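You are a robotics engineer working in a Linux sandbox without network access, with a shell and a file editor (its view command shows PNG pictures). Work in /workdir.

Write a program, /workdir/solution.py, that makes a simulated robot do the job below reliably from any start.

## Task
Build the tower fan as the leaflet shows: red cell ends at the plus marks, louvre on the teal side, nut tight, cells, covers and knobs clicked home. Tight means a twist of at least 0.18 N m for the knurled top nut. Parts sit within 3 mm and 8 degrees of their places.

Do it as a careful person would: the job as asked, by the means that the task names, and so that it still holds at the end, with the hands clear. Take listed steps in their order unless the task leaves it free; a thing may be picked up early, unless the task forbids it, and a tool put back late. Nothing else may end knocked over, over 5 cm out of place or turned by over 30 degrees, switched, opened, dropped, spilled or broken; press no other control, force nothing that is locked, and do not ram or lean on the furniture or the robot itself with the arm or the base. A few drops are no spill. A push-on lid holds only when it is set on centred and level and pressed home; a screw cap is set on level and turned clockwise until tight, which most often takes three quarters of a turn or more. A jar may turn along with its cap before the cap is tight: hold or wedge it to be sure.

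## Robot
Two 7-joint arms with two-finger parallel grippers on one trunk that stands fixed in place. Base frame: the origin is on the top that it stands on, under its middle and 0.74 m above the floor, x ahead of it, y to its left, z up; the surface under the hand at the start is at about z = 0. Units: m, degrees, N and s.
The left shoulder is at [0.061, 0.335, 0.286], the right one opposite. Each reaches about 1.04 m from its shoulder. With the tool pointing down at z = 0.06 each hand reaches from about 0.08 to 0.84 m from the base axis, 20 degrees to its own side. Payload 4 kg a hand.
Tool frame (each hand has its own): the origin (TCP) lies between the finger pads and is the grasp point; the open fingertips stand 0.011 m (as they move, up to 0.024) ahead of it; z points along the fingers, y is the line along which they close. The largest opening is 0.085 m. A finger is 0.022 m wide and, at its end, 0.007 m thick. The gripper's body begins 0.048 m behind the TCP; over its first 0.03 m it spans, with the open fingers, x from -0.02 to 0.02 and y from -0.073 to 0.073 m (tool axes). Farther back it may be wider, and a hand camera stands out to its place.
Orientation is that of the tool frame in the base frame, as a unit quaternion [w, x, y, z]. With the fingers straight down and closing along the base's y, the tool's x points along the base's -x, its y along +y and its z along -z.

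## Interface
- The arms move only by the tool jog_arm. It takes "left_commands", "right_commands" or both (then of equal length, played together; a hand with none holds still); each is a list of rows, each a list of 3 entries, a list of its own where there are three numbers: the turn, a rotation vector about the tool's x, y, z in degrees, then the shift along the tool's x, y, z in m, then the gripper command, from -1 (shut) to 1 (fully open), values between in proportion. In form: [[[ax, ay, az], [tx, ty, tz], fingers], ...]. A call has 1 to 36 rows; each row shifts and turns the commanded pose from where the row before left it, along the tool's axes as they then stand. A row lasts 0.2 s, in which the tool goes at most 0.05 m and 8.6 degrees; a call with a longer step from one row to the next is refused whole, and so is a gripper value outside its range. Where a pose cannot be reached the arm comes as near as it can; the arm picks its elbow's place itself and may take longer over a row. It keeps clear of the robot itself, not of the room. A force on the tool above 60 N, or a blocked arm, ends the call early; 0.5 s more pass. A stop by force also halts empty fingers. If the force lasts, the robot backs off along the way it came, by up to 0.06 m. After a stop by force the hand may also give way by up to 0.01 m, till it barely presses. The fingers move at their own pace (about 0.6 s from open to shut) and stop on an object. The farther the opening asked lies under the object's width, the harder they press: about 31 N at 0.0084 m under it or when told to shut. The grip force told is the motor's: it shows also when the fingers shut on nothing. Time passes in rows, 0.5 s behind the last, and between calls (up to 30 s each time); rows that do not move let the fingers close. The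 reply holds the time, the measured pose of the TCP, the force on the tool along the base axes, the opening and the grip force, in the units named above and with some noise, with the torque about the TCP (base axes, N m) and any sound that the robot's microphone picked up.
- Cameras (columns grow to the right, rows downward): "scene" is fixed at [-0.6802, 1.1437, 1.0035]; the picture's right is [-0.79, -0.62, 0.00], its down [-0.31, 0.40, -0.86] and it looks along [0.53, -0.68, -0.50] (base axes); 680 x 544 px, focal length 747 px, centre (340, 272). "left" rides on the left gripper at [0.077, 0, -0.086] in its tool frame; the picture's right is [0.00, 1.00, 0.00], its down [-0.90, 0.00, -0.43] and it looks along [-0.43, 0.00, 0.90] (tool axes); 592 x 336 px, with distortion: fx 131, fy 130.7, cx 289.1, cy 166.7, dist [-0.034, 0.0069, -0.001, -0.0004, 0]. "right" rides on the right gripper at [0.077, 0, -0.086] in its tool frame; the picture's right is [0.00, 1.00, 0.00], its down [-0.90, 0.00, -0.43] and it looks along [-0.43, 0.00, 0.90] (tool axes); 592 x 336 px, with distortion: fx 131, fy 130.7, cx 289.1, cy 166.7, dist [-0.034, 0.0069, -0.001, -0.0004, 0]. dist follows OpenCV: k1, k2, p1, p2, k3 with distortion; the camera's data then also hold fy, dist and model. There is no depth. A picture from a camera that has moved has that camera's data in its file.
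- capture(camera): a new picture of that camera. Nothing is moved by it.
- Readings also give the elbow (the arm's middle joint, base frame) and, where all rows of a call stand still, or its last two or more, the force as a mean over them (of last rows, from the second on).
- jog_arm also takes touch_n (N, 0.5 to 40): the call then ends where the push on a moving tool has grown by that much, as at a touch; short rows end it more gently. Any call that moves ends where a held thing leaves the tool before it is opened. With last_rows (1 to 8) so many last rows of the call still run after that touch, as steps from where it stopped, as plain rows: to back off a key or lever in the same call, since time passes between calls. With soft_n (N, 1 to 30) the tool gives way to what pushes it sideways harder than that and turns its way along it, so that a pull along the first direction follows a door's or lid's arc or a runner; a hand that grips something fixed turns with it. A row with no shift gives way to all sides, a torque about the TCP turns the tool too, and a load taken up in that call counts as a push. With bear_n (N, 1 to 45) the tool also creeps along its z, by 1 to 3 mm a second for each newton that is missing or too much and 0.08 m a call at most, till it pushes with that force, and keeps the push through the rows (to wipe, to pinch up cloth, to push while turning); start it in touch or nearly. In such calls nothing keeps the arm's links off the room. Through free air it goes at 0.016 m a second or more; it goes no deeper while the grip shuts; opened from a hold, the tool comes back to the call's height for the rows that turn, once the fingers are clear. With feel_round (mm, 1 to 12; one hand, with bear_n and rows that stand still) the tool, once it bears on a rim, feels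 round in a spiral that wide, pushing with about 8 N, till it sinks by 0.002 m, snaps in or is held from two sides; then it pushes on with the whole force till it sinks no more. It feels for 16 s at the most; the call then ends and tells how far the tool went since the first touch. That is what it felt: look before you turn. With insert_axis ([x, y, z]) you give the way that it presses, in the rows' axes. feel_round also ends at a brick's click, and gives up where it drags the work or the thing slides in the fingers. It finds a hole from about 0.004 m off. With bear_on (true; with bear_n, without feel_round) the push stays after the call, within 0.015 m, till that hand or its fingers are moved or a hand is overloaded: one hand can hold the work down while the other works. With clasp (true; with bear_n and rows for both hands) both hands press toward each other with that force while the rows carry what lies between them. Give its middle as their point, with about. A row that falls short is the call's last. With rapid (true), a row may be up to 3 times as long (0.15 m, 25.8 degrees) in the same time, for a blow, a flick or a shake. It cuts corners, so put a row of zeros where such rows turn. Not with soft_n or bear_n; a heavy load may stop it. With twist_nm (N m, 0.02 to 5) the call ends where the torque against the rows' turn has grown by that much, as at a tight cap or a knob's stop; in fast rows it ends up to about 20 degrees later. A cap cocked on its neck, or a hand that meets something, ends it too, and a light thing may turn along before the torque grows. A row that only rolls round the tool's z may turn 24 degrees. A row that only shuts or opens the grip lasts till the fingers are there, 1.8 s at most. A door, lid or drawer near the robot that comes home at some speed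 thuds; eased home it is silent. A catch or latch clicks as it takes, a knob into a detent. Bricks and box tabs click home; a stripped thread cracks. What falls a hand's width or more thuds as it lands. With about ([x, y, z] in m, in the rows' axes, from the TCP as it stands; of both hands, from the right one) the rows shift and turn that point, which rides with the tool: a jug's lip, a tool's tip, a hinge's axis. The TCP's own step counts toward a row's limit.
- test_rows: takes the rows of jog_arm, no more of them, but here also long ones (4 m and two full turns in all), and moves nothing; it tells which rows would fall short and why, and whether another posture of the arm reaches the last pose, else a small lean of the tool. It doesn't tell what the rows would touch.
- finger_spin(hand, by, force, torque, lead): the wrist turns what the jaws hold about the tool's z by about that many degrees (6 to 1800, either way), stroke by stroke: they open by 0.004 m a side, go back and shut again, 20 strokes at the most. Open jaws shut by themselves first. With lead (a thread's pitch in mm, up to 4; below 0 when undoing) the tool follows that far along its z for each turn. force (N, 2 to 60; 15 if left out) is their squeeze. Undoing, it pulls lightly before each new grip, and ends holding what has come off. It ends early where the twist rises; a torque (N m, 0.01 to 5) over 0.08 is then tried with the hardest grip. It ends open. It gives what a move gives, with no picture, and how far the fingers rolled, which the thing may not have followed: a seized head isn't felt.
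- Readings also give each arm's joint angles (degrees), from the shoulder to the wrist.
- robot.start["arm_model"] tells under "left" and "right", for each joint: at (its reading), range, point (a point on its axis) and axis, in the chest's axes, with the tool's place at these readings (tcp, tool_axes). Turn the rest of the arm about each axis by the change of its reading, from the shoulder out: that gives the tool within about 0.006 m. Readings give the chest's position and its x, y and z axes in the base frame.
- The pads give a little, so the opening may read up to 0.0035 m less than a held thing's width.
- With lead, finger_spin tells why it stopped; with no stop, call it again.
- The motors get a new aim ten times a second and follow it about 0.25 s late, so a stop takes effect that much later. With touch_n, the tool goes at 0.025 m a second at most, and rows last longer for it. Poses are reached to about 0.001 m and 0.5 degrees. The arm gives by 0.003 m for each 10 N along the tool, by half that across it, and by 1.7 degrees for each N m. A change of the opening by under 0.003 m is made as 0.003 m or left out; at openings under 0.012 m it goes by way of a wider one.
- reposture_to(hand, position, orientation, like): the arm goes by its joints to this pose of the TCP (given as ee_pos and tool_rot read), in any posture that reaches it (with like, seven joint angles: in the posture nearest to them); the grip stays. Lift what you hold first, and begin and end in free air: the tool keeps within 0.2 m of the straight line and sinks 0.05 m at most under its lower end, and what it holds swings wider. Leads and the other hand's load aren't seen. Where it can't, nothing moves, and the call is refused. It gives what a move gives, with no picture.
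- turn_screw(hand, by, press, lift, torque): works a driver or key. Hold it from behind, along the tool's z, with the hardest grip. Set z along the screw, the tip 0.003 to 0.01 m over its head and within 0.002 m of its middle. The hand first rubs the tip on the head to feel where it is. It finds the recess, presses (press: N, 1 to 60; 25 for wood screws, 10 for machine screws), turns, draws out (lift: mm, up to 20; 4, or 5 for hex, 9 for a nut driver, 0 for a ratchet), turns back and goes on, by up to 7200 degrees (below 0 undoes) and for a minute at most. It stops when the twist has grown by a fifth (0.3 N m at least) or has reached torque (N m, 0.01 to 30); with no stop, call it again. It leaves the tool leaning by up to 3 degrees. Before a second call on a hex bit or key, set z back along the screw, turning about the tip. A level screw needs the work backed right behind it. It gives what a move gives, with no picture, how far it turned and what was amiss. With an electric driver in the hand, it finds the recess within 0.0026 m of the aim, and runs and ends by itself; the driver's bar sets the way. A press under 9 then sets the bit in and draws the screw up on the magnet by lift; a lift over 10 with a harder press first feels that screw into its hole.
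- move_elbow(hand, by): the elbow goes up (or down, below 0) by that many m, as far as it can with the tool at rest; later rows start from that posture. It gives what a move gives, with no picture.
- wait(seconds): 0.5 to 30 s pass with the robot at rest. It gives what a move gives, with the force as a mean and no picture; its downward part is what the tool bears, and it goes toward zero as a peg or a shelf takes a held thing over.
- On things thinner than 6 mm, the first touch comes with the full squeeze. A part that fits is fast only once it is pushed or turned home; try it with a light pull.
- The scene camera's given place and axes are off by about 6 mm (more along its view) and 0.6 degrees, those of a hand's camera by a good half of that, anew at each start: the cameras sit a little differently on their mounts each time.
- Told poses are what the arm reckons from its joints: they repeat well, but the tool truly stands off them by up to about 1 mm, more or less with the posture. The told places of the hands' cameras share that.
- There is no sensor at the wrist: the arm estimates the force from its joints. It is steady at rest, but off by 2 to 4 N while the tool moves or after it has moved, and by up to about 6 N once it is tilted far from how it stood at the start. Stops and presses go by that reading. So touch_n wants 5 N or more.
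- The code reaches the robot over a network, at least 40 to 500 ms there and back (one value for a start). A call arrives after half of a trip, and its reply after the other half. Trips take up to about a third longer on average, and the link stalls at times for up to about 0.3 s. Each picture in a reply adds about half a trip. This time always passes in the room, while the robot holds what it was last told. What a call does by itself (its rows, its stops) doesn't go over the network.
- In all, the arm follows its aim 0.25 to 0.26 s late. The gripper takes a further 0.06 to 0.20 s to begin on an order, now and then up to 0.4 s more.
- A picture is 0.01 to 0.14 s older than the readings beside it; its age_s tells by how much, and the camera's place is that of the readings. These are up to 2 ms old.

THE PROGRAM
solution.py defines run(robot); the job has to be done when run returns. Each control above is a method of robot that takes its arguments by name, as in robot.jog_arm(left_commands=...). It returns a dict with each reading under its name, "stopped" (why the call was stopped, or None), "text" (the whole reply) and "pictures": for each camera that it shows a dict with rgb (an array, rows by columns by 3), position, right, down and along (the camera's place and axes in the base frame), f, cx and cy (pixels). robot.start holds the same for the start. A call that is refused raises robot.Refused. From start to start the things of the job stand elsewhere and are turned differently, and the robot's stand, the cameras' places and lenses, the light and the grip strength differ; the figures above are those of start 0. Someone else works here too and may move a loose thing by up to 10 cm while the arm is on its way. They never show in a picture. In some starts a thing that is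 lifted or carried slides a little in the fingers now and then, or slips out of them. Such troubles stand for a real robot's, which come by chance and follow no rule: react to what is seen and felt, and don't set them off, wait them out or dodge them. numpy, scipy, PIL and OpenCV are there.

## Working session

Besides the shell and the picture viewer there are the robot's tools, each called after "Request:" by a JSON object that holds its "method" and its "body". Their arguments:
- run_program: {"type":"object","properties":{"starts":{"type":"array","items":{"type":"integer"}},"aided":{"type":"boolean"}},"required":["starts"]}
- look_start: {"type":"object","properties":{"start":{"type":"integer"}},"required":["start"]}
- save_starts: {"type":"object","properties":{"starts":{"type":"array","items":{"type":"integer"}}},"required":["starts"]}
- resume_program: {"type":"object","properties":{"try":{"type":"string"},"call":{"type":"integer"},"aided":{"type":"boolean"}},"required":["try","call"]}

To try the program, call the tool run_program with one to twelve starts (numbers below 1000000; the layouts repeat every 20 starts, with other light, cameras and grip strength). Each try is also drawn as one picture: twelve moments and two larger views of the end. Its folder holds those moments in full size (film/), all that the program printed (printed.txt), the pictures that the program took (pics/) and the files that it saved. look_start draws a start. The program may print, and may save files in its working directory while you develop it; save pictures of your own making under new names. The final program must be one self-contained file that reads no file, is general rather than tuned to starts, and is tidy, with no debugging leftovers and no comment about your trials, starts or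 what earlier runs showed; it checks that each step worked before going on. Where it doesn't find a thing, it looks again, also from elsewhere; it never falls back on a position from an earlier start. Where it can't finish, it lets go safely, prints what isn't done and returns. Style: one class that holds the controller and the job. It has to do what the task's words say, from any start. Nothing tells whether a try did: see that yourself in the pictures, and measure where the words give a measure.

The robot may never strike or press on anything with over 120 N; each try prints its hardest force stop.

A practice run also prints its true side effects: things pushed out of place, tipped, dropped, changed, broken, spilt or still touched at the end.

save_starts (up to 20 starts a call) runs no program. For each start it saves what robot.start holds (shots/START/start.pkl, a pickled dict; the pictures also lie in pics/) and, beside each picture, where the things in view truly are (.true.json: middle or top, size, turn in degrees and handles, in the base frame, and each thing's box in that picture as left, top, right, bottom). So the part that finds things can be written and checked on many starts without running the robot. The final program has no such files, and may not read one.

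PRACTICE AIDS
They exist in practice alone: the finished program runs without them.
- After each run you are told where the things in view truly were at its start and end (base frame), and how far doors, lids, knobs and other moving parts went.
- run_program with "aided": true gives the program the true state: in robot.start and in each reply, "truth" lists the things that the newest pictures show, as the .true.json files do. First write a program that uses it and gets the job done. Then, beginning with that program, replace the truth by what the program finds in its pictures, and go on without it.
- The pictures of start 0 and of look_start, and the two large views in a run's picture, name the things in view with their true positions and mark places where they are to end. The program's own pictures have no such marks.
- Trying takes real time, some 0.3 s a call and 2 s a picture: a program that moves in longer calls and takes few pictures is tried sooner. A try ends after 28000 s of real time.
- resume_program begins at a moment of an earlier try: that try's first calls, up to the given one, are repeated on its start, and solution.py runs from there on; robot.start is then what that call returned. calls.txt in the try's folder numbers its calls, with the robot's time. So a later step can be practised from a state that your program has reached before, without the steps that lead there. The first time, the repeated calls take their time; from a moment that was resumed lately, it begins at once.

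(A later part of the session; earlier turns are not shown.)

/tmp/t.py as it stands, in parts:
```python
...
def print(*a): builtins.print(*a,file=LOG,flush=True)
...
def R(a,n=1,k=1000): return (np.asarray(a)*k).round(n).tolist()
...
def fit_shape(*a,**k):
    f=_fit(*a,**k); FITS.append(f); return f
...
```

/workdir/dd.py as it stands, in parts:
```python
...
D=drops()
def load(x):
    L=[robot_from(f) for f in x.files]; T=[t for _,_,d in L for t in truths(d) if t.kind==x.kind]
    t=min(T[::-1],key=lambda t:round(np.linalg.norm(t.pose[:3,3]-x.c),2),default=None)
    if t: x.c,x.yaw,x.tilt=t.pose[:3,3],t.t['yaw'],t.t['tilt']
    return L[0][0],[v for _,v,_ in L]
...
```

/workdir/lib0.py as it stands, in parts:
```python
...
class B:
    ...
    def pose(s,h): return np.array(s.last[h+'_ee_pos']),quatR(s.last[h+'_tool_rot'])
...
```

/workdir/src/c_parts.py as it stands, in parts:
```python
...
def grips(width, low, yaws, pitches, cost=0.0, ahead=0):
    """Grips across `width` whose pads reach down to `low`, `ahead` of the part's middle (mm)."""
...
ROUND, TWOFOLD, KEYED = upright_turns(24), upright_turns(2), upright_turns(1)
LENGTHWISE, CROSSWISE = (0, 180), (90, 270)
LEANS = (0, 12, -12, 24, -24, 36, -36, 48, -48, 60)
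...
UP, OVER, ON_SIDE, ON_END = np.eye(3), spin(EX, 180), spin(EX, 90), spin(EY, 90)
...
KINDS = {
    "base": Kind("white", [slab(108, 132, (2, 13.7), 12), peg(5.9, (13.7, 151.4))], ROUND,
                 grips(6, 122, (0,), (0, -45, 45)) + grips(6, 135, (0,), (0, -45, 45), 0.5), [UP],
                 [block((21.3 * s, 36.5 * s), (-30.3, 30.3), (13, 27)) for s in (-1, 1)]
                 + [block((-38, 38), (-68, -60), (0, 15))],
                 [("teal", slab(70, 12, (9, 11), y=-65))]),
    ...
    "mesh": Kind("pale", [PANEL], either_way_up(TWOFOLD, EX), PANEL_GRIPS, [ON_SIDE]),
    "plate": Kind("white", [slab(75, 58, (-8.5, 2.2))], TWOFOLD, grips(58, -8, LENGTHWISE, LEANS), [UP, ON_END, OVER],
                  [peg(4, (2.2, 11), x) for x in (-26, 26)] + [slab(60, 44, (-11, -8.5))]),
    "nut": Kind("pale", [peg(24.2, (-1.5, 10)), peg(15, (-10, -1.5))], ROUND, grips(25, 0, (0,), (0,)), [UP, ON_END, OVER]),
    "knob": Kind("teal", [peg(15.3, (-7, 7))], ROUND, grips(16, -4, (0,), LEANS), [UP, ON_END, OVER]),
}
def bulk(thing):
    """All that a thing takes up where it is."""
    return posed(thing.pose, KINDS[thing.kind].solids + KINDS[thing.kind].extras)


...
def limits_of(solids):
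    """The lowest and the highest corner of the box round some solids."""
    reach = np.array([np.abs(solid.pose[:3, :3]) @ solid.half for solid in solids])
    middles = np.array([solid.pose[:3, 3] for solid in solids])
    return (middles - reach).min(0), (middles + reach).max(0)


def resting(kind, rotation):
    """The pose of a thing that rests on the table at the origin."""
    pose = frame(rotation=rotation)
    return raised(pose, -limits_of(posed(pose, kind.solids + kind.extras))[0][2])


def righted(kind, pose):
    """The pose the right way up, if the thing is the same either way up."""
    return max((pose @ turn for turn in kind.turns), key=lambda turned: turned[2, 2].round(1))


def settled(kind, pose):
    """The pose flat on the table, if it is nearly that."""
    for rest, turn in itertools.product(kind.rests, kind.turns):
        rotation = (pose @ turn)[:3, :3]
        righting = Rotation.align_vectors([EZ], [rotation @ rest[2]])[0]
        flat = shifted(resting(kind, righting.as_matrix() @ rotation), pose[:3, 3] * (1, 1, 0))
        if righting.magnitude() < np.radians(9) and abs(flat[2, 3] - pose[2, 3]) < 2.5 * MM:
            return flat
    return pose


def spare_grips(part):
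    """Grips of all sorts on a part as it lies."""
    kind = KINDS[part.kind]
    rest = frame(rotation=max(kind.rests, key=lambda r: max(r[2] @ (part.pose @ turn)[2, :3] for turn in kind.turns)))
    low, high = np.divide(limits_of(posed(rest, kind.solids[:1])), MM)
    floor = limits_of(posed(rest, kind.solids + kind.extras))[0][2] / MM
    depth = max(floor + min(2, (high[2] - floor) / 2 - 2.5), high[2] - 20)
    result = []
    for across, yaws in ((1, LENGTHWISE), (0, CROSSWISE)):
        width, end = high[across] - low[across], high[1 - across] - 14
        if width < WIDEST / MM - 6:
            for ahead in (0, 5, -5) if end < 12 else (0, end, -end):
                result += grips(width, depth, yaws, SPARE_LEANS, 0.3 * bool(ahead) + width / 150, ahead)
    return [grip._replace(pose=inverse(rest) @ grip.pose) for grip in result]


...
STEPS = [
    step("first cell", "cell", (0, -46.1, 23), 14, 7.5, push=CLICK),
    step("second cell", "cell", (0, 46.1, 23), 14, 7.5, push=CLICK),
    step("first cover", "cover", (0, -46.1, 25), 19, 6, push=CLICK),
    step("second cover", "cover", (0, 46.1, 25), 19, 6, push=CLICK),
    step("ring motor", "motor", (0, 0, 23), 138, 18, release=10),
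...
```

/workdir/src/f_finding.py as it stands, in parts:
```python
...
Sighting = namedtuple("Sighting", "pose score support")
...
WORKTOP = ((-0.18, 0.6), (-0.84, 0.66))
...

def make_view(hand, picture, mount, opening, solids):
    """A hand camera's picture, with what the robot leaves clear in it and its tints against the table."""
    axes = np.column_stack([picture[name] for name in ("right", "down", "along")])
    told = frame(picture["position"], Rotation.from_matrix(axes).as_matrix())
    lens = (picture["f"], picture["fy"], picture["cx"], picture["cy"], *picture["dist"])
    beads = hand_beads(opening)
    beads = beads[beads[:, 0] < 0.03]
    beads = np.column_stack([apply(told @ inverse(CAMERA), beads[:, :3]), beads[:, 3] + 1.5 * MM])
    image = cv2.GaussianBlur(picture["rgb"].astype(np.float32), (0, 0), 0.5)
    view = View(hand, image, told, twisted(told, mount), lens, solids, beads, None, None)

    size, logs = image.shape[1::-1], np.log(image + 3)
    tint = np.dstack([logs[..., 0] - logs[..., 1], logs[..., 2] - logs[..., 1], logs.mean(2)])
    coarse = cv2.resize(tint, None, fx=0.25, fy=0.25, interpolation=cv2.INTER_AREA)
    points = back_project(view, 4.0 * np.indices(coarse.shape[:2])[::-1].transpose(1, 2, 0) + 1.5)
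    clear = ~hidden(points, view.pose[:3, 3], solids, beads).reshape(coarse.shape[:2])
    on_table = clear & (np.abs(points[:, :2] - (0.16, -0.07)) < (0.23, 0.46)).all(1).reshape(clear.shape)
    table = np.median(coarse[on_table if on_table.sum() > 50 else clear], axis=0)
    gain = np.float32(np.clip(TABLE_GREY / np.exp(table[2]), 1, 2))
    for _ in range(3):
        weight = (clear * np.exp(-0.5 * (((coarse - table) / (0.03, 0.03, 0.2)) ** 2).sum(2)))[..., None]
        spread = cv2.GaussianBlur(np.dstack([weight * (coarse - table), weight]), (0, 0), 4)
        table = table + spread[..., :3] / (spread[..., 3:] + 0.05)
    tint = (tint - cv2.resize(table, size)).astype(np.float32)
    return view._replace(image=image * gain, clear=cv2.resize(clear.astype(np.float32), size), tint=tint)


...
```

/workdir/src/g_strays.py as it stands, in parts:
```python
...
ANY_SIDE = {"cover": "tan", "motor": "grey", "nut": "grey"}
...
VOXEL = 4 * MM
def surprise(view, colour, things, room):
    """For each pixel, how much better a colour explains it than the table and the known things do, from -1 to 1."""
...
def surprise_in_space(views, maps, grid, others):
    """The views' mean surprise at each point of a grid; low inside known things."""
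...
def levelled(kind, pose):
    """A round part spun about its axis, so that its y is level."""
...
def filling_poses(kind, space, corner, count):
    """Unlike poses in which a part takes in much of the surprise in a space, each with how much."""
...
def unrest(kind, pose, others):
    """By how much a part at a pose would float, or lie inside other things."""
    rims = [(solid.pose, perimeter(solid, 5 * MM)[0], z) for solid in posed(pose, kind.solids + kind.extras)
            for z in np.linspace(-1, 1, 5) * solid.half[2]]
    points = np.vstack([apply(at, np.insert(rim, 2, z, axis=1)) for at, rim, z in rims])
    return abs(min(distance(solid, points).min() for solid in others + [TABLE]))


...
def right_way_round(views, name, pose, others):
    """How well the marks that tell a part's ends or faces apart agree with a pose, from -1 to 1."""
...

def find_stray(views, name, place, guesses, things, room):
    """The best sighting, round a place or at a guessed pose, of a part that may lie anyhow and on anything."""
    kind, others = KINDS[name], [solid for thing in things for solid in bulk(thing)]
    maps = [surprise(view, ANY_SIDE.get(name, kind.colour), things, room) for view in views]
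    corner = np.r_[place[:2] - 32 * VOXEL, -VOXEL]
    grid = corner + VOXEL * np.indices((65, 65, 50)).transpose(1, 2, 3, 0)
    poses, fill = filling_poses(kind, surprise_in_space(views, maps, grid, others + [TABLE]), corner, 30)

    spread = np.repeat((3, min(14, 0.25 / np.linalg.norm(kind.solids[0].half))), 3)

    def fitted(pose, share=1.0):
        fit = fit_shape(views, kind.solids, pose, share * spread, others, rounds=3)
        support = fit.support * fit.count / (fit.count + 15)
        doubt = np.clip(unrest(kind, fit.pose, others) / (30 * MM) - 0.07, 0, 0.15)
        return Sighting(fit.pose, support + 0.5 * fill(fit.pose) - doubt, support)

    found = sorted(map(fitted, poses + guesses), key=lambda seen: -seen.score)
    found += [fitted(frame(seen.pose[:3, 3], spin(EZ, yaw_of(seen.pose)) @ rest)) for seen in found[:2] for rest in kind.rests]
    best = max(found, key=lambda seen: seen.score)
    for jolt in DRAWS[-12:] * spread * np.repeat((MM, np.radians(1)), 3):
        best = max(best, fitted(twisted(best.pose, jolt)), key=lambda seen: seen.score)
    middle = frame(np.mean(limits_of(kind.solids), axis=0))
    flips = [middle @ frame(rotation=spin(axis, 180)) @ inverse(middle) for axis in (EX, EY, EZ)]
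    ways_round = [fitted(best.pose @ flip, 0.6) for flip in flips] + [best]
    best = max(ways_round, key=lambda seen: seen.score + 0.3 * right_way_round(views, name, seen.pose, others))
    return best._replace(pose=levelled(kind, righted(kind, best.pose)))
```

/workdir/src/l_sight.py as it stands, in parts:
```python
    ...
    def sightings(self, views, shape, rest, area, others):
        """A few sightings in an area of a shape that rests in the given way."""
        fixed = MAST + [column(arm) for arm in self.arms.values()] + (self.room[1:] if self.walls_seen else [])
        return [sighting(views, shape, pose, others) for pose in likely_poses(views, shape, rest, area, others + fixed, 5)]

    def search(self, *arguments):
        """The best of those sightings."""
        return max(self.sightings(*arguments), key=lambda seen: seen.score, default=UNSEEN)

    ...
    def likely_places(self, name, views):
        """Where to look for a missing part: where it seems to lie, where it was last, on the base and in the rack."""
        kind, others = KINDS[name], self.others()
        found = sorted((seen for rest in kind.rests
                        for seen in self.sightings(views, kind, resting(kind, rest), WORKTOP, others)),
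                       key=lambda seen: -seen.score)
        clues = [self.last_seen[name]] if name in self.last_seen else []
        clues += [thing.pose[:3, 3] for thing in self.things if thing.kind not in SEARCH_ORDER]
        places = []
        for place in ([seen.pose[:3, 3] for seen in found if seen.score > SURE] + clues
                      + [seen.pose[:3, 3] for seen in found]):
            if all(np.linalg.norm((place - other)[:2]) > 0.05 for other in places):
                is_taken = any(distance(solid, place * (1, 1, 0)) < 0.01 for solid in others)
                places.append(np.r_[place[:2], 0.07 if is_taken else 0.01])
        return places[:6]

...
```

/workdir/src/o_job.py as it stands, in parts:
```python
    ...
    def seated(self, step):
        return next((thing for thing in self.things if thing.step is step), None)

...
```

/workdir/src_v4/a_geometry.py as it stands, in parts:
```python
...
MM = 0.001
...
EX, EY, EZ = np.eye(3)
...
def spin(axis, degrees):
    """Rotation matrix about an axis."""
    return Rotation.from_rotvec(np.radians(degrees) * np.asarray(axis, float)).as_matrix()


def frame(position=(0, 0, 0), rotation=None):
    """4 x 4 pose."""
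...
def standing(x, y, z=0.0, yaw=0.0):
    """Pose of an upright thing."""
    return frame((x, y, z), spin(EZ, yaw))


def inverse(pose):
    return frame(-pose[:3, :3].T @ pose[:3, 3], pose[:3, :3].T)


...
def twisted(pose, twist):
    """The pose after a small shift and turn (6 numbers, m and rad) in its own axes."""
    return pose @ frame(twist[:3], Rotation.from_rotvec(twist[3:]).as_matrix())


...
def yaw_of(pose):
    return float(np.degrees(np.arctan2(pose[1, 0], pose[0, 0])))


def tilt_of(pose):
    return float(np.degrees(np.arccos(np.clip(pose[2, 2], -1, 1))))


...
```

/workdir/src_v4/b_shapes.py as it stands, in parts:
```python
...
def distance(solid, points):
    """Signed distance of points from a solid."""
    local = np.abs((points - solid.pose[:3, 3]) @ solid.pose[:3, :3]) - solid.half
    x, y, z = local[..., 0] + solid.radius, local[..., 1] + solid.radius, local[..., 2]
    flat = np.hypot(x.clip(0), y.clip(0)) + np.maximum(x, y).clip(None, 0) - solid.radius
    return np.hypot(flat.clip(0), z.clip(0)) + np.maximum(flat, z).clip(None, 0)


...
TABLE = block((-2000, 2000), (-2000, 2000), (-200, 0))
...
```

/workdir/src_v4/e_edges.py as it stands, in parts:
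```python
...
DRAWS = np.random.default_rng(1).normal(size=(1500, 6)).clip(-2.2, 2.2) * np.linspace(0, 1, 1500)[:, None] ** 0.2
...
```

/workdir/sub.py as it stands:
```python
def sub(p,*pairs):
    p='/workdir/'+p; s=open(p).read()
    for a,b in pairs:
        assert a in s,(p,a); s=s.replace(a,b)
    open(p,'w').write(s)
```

View /workdir/v/a.png

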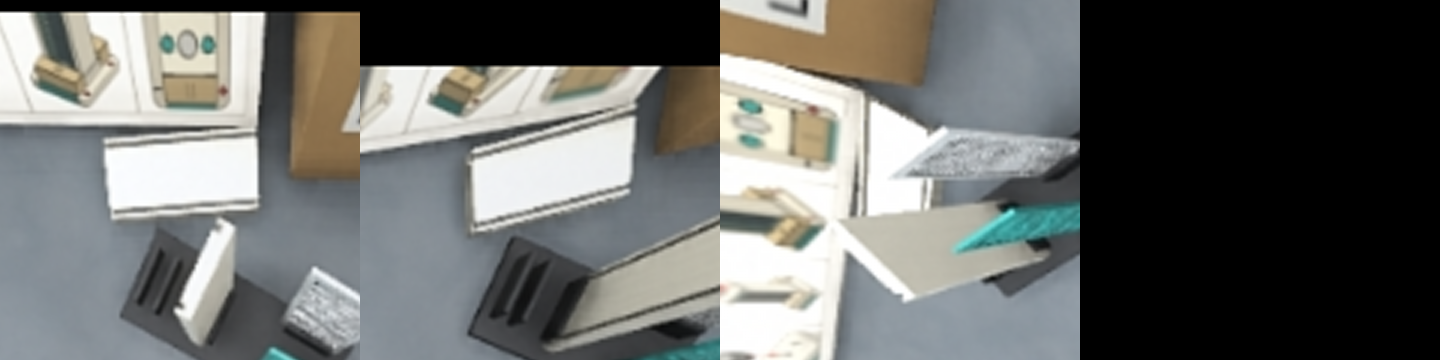

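```bash
cd /workdir && python - <<'E'
import re
from sub import sub
s=open('src/g_strays.py').read()
i=s.index('def find_stray(')
s=s[:i]+'''def lying_poses(kind, pose, others):
    """The ways in which a part near a pose could lie flat on what is under it."""
    under = [limits_of([solid])[1][2] for solid in others
             if solid.pose[2, 3] < pose[2, 3] and distance(solid, np.r_[pose[:2, 3], solid.pose[2, 3]]) < 0]
    longest = pose[:3, np.argmax(np.diff(limits_of(kind.solids), axis=0))]
    heading = np.degrees(np.arctan2(longest[1], longest[0]))
    return [standing(*pose[:2, 3], max(under, default=0), heading + turn) @ resting(kind, rest) for rest in kind.rests
            for turn in range(0, 360, 90 if kind.turns is not ROUND else 360 if abs(rest[2, 2]) > 0.9 else 20)]


def find_stray(views, name, place, seats, things, room):
    """The best sighting, round a place or in one of the seats, of a part that may lie anyhow and on anything."""
    kind, others = KINDS[name], [solid for thing in things for solid in bulk(thing)]
    maps = [surprise(view, ANY_SIDE.get(name, kind.colour), things, room) for view in views]
    corner = np.r_[place[:2] - 32 * VOXEL, -VOXEL]
    grid = corner + VOXEL * np.indices((65, 65, 50)).transpose(1, 2, 3, 0)
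    poses, fill = filling_poses(kind, surprise_in_space(views, maps, grid, others + [TABLE]), corner, 30)
    swing = min(14, 0.25 / np.linalg.norm(kind.solids[0].half))
    free, flat = np.repeat((3, swing), 3), (3, 3, 0, 0, 0, swing)

    def fitted(pose, spread, favour=0.0):
        fit = fit_shape(views, kind.solids, pose, spread, others, rounds=3)
        support = fit.support * fit.count / (fit.count + 15)
        doubt = np.clip(unrest(kind, fit.pose, others) / (30 * MM) - 0.07, 0, 0.15)
        return Sighting(fit.pose, support + 0.5 * fill(fit.pose) - doubt + favour, support)

    best = max((fitted(pose, free) for pose in poses), key=score_of)
    for jolt in DRAWS[-12:] * free * np.repeat((MM, np.radians(1)), 3):
        best = max(best, fitted(twisted(best.pose, jolt), free), key=score_of)
    middle = frame(np.mean(limits_of(kind.solids), axis=0))
    flips = [middle @ frame(rotation=spin(axis, 180)) @ inverse(middle) for axis in (EX, EY, EZ)]
    found = [best] + [fitted(best.pose @ flip, 0.6 * free) for flip in flips]
    found += [fitted(pose, flat, 0.1) for pose in lying_poses(kind, best.pose, others)]
    found += [fitted(seat, (0.7, 0.7, 1.5, 0.5, 0.5, 0.5), 0.1) for seat in seats]
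    best = max(sorted(found, key=score_of)[-10:],
               key=lambda seen: seen.score + 0.3 * right_way_round(views, name, seen.pose, others))
    return best._replace(pose=levelled(kind, righted(kind, best.pose)))
'''
open('src/g_strays.py','w').write(s)
s=open('src/c_parts.py').read()
i=s.index('def settled('); j=s.index('def spare_grips(')
s=s[:i]+'''def nearest_rest(part):
    """The rest that is most like how a part lies, and by how many degrees they differ."""
    kind = KINDS[part.kind]
    cosines = [max(rest[2] @ (part.pose @ turn)[2, :3] for turn in kind.turns) for rest in kind.rests]
    return kind.rests[np.argmax(cosines)], np.degrees(np.arccos(min(max(cosines), 1)))


'''+s[j:]
open('src/c_parts.py','w').write(s)
sub('src/c_parts.py',('''    kind = KINDS[part.kind]
    rest = frame(rotation=max(kind.rests, key=lambda r: max(r[2] @ (part.pose @ turn)[2, :3] for turn in kind.turns)))
''','''    kind, rest = KINDS[part.kind], frame(rotation=nearest_rest(part)[0])
'''),
('''grips(58, -8, LENGTHWISE, LEANS), [UP, ON_END, OVER],
''','''grips(58, -8, LENGTHWISE, LEANS),
                  [UP, ON_END, OVER, spin(EX, 163)],
'''),
('''grips(25, 0, (0,), (0,)), [UP, ON_END, OVER]),''','''grips(25, 0, (0,), (0,)),
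                [UP, ON_END, OVER, spin(EY, 61)]),'''))
sub('src/f_finding.py',('''def make_view(''','''def score_of(seen):
    return seen.score


def make_view('''))
sub('src/l_sight.py',('key=lambda seen: seen.score, default','key=score_of, default'),
('''        found = sorted((seen for rest in kind.rests
                        for seen in self.sightings(views, kind, resting(kind, rest), WORKTOP, others)),
                       key=lambda seen: -seen.score)
''','''        found = [seen for rest in kind.rests for seen in self.sightings(views, kind, resting(kind, rest), WORKTOP, others)]
        found.sort(key=score_of, reverse=True)
'''))
E
cat > st.py <<'E'
exec(open('/workdir/dd.py').read())
# add inspections of run 018
for run in sorted(glob.glob('runs/018*')):
    fs=sorted(glob.glob(run+'/cap*close*')); prev=0; seen=set()
    for l in open(run+'/log.txt'):
        m=re.match(r"  INSPECT (\d+) (\w+) (\[.*?\]) sup \S+ \((\[.*?\]), 'err (\[.*?\]) yaw (\S+) tilt (\S+)/(\S+)'",l)
        if not m: continue
        F=[f for f in fs if prev<int(f.split('_')[2])<=int(m[1])]; prev=int(m[1]); c=(np.array(eval(m[4]))-eval(m[5]))*MM
        key=(m[2],tuple((c*200).round()),m[8])
        if key in seen: continue
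        seen.add(key); D.append(SimpleNamespace(run=run,kind=m[2],files=F,c=c,place=np.array(eval(m[3]))*MM,yaw=0,tilt=float(m[8])))
sel=sys.argv[1].split(','); part=int(sys.argv[2]); neg=len(sys.argv)>3
for i,x in list(enumerate(D))[part::2] if part<2 else enumerate(D):
    if not(x.kind in sel or str(i) in sel or sel==['all'] or sel==['new'] and i>59): continue
    s,V=load(x); t=time.time(); K=KINDS[x.kind]
    seats=[s.base.pose@q.seat for q in STEPS if q.kind==x.kind and not s.seated(q)]
    f=find_stray(V,x.kind,getattr(x,'place',x.c+(.01,-.01,0)),seats,s.things,s.room[1:]); p=f.pose
    tl=tilt_of(p); dy=(yaw_of(p)-x.yaw+180)%360-180; e=np.linalg.norm(p[:3,3]-x.c)*1000
    good=e<3.2 and (min(abs(tl-x.tilt),abs(180-tl-x.tilt) if x.kind in('drum','motor','side','louvre','mesh') else 99)<5 or x.kind=='cell')
    print('ok' if good else 'BAD',x.kind,i,'z%.0f'%(x.c[2]*1000),'s%.2f sup%.2f'%(f.score,f.support),'e',*[int(e) for e in R(p[:3,3]-x.c,0)],'t%.0f/%.0f'%(tl,x.tilt),'%.0fs'%(time.time()-t),x.run[-3:],flush=True)
    pickle.dump(f.pose,open(f'/tmp/st{i}.pk','wb'))
E
export OMP_NUM_THREADS=1 OPENBLAS_NUM_THREADS=1; (python st.py all 0 > /tmp/c0 2>&1 & python st.py all 1 > /tmp/c1 2>&1; wait); cat /tmp/c0 /tmp/c1 | grep -v ^ok | sort -k2,2; cat /tmp/c0 /tmp/c1 | grep ^ok | awk '{n[$2]++; s=substr($5,2); if(!($2 in m)||s<m[$2])m[$2]=s} END{for(k in n)print k,n[k],m[k]}'
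```

```text
Still running in the background as job /tmp/bash_jobs.1000/589bc631b33d (pid 7991).
```

```bash
cd /workdir && cat /tmp/bash_jobs.1000/589bc631b33d/stdout | tail -60; cat /tmp/bash_jobs.1000/589bc631b33d/stderr | tail; wc -l src/*.py
```

```text
BAD cell 67 z26 s0.76 sup0.60 e 0 -1 6 t10/175 18s 100
BAD knob 102 z7 s1.06 sup0.63 e 110 17 0 t0/0 13s 104
BAD knob 120 z7 s0.30 sup0.22 e -24 163 1 t90/0 10s 108
BAD knob 17 z8 s0.95 sup0.50 e -32 92 -1 t0/90 14s t83
BAD knob 28 z7 s0.05 sup0.01 e -72 -131 1 t90/0 17s t84
BAD louvre 79 z128 s0.73 sup0.62 e 5 1 -2 t1/4 16s 102
BAD nut 122 z13 s0.70 sup0.29 e -51 11 -1 t90/90 15s 108
BAD nut 124 z13 s0.76 sup0.28 e -55 39 -1 t90/89 15s 108
BAD nut 126 z13 s0.76 sup0.31 e -54 91 -1 t90/90 16s 108
BAD nut 127 z13 s0.80 sup0.32 e -9 1 -2 t61/90 15s 108
BAD nut 16 z12 s0.60 sup0.34 e 1 1 1 t67/60 14s t83
BAD nut 41 z13 s0.28 sup0.26 e -41 -115 120 t100/90 12s t88
BAD nut 73 z152 s0.33 sup0.38 e 10 -27 -86 t90/0 16s 101
BAD nut 86 z152 s0.51 sup0.41 e 10 -33 -30 t94/90 16s 102
BAD nut 87 z152 s0.43 sup0.30 e 6 -29 -104 t90/60 16s 102
BAD plate 125 z135 s0.88 sup0.56 e 51 175 -123 t162/5 15s 108
BAD plate 57 z30 s0.87 sup0.45 e -20 -9 -19 t0/56 10s t97
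BAD plate 95 z11 s0.88 sup0.54 e 2 0 4 t18/164 15s 103
BAD side 134 z65 s0.09 sup0.35 e -214 248 -32 t86/0 15s 109
louvre 7 0.77
side 18 0.63
drum 15 0.81
cell 22 0.67
nut 10 0.59
motor 5 0.65
plate 7 0.59
mesh 11 0.35
knob 14 0.83
cover 8 0.85
   184 src/a_geometry.py
   129 src/b_shapes.py
   173 src/c_parts.py
   139 src/d_planning.py
   232 src/e_edges.py
   184 src/f_finding.py
   185 src/g_strays.py
   201 src/k_motion.py
   251 src/l_sight.py
    67 src/m_plan.py
   121 src/n_handling.py
   193 src/o_job.py
     4 src/z_run.py
  2063 total
```

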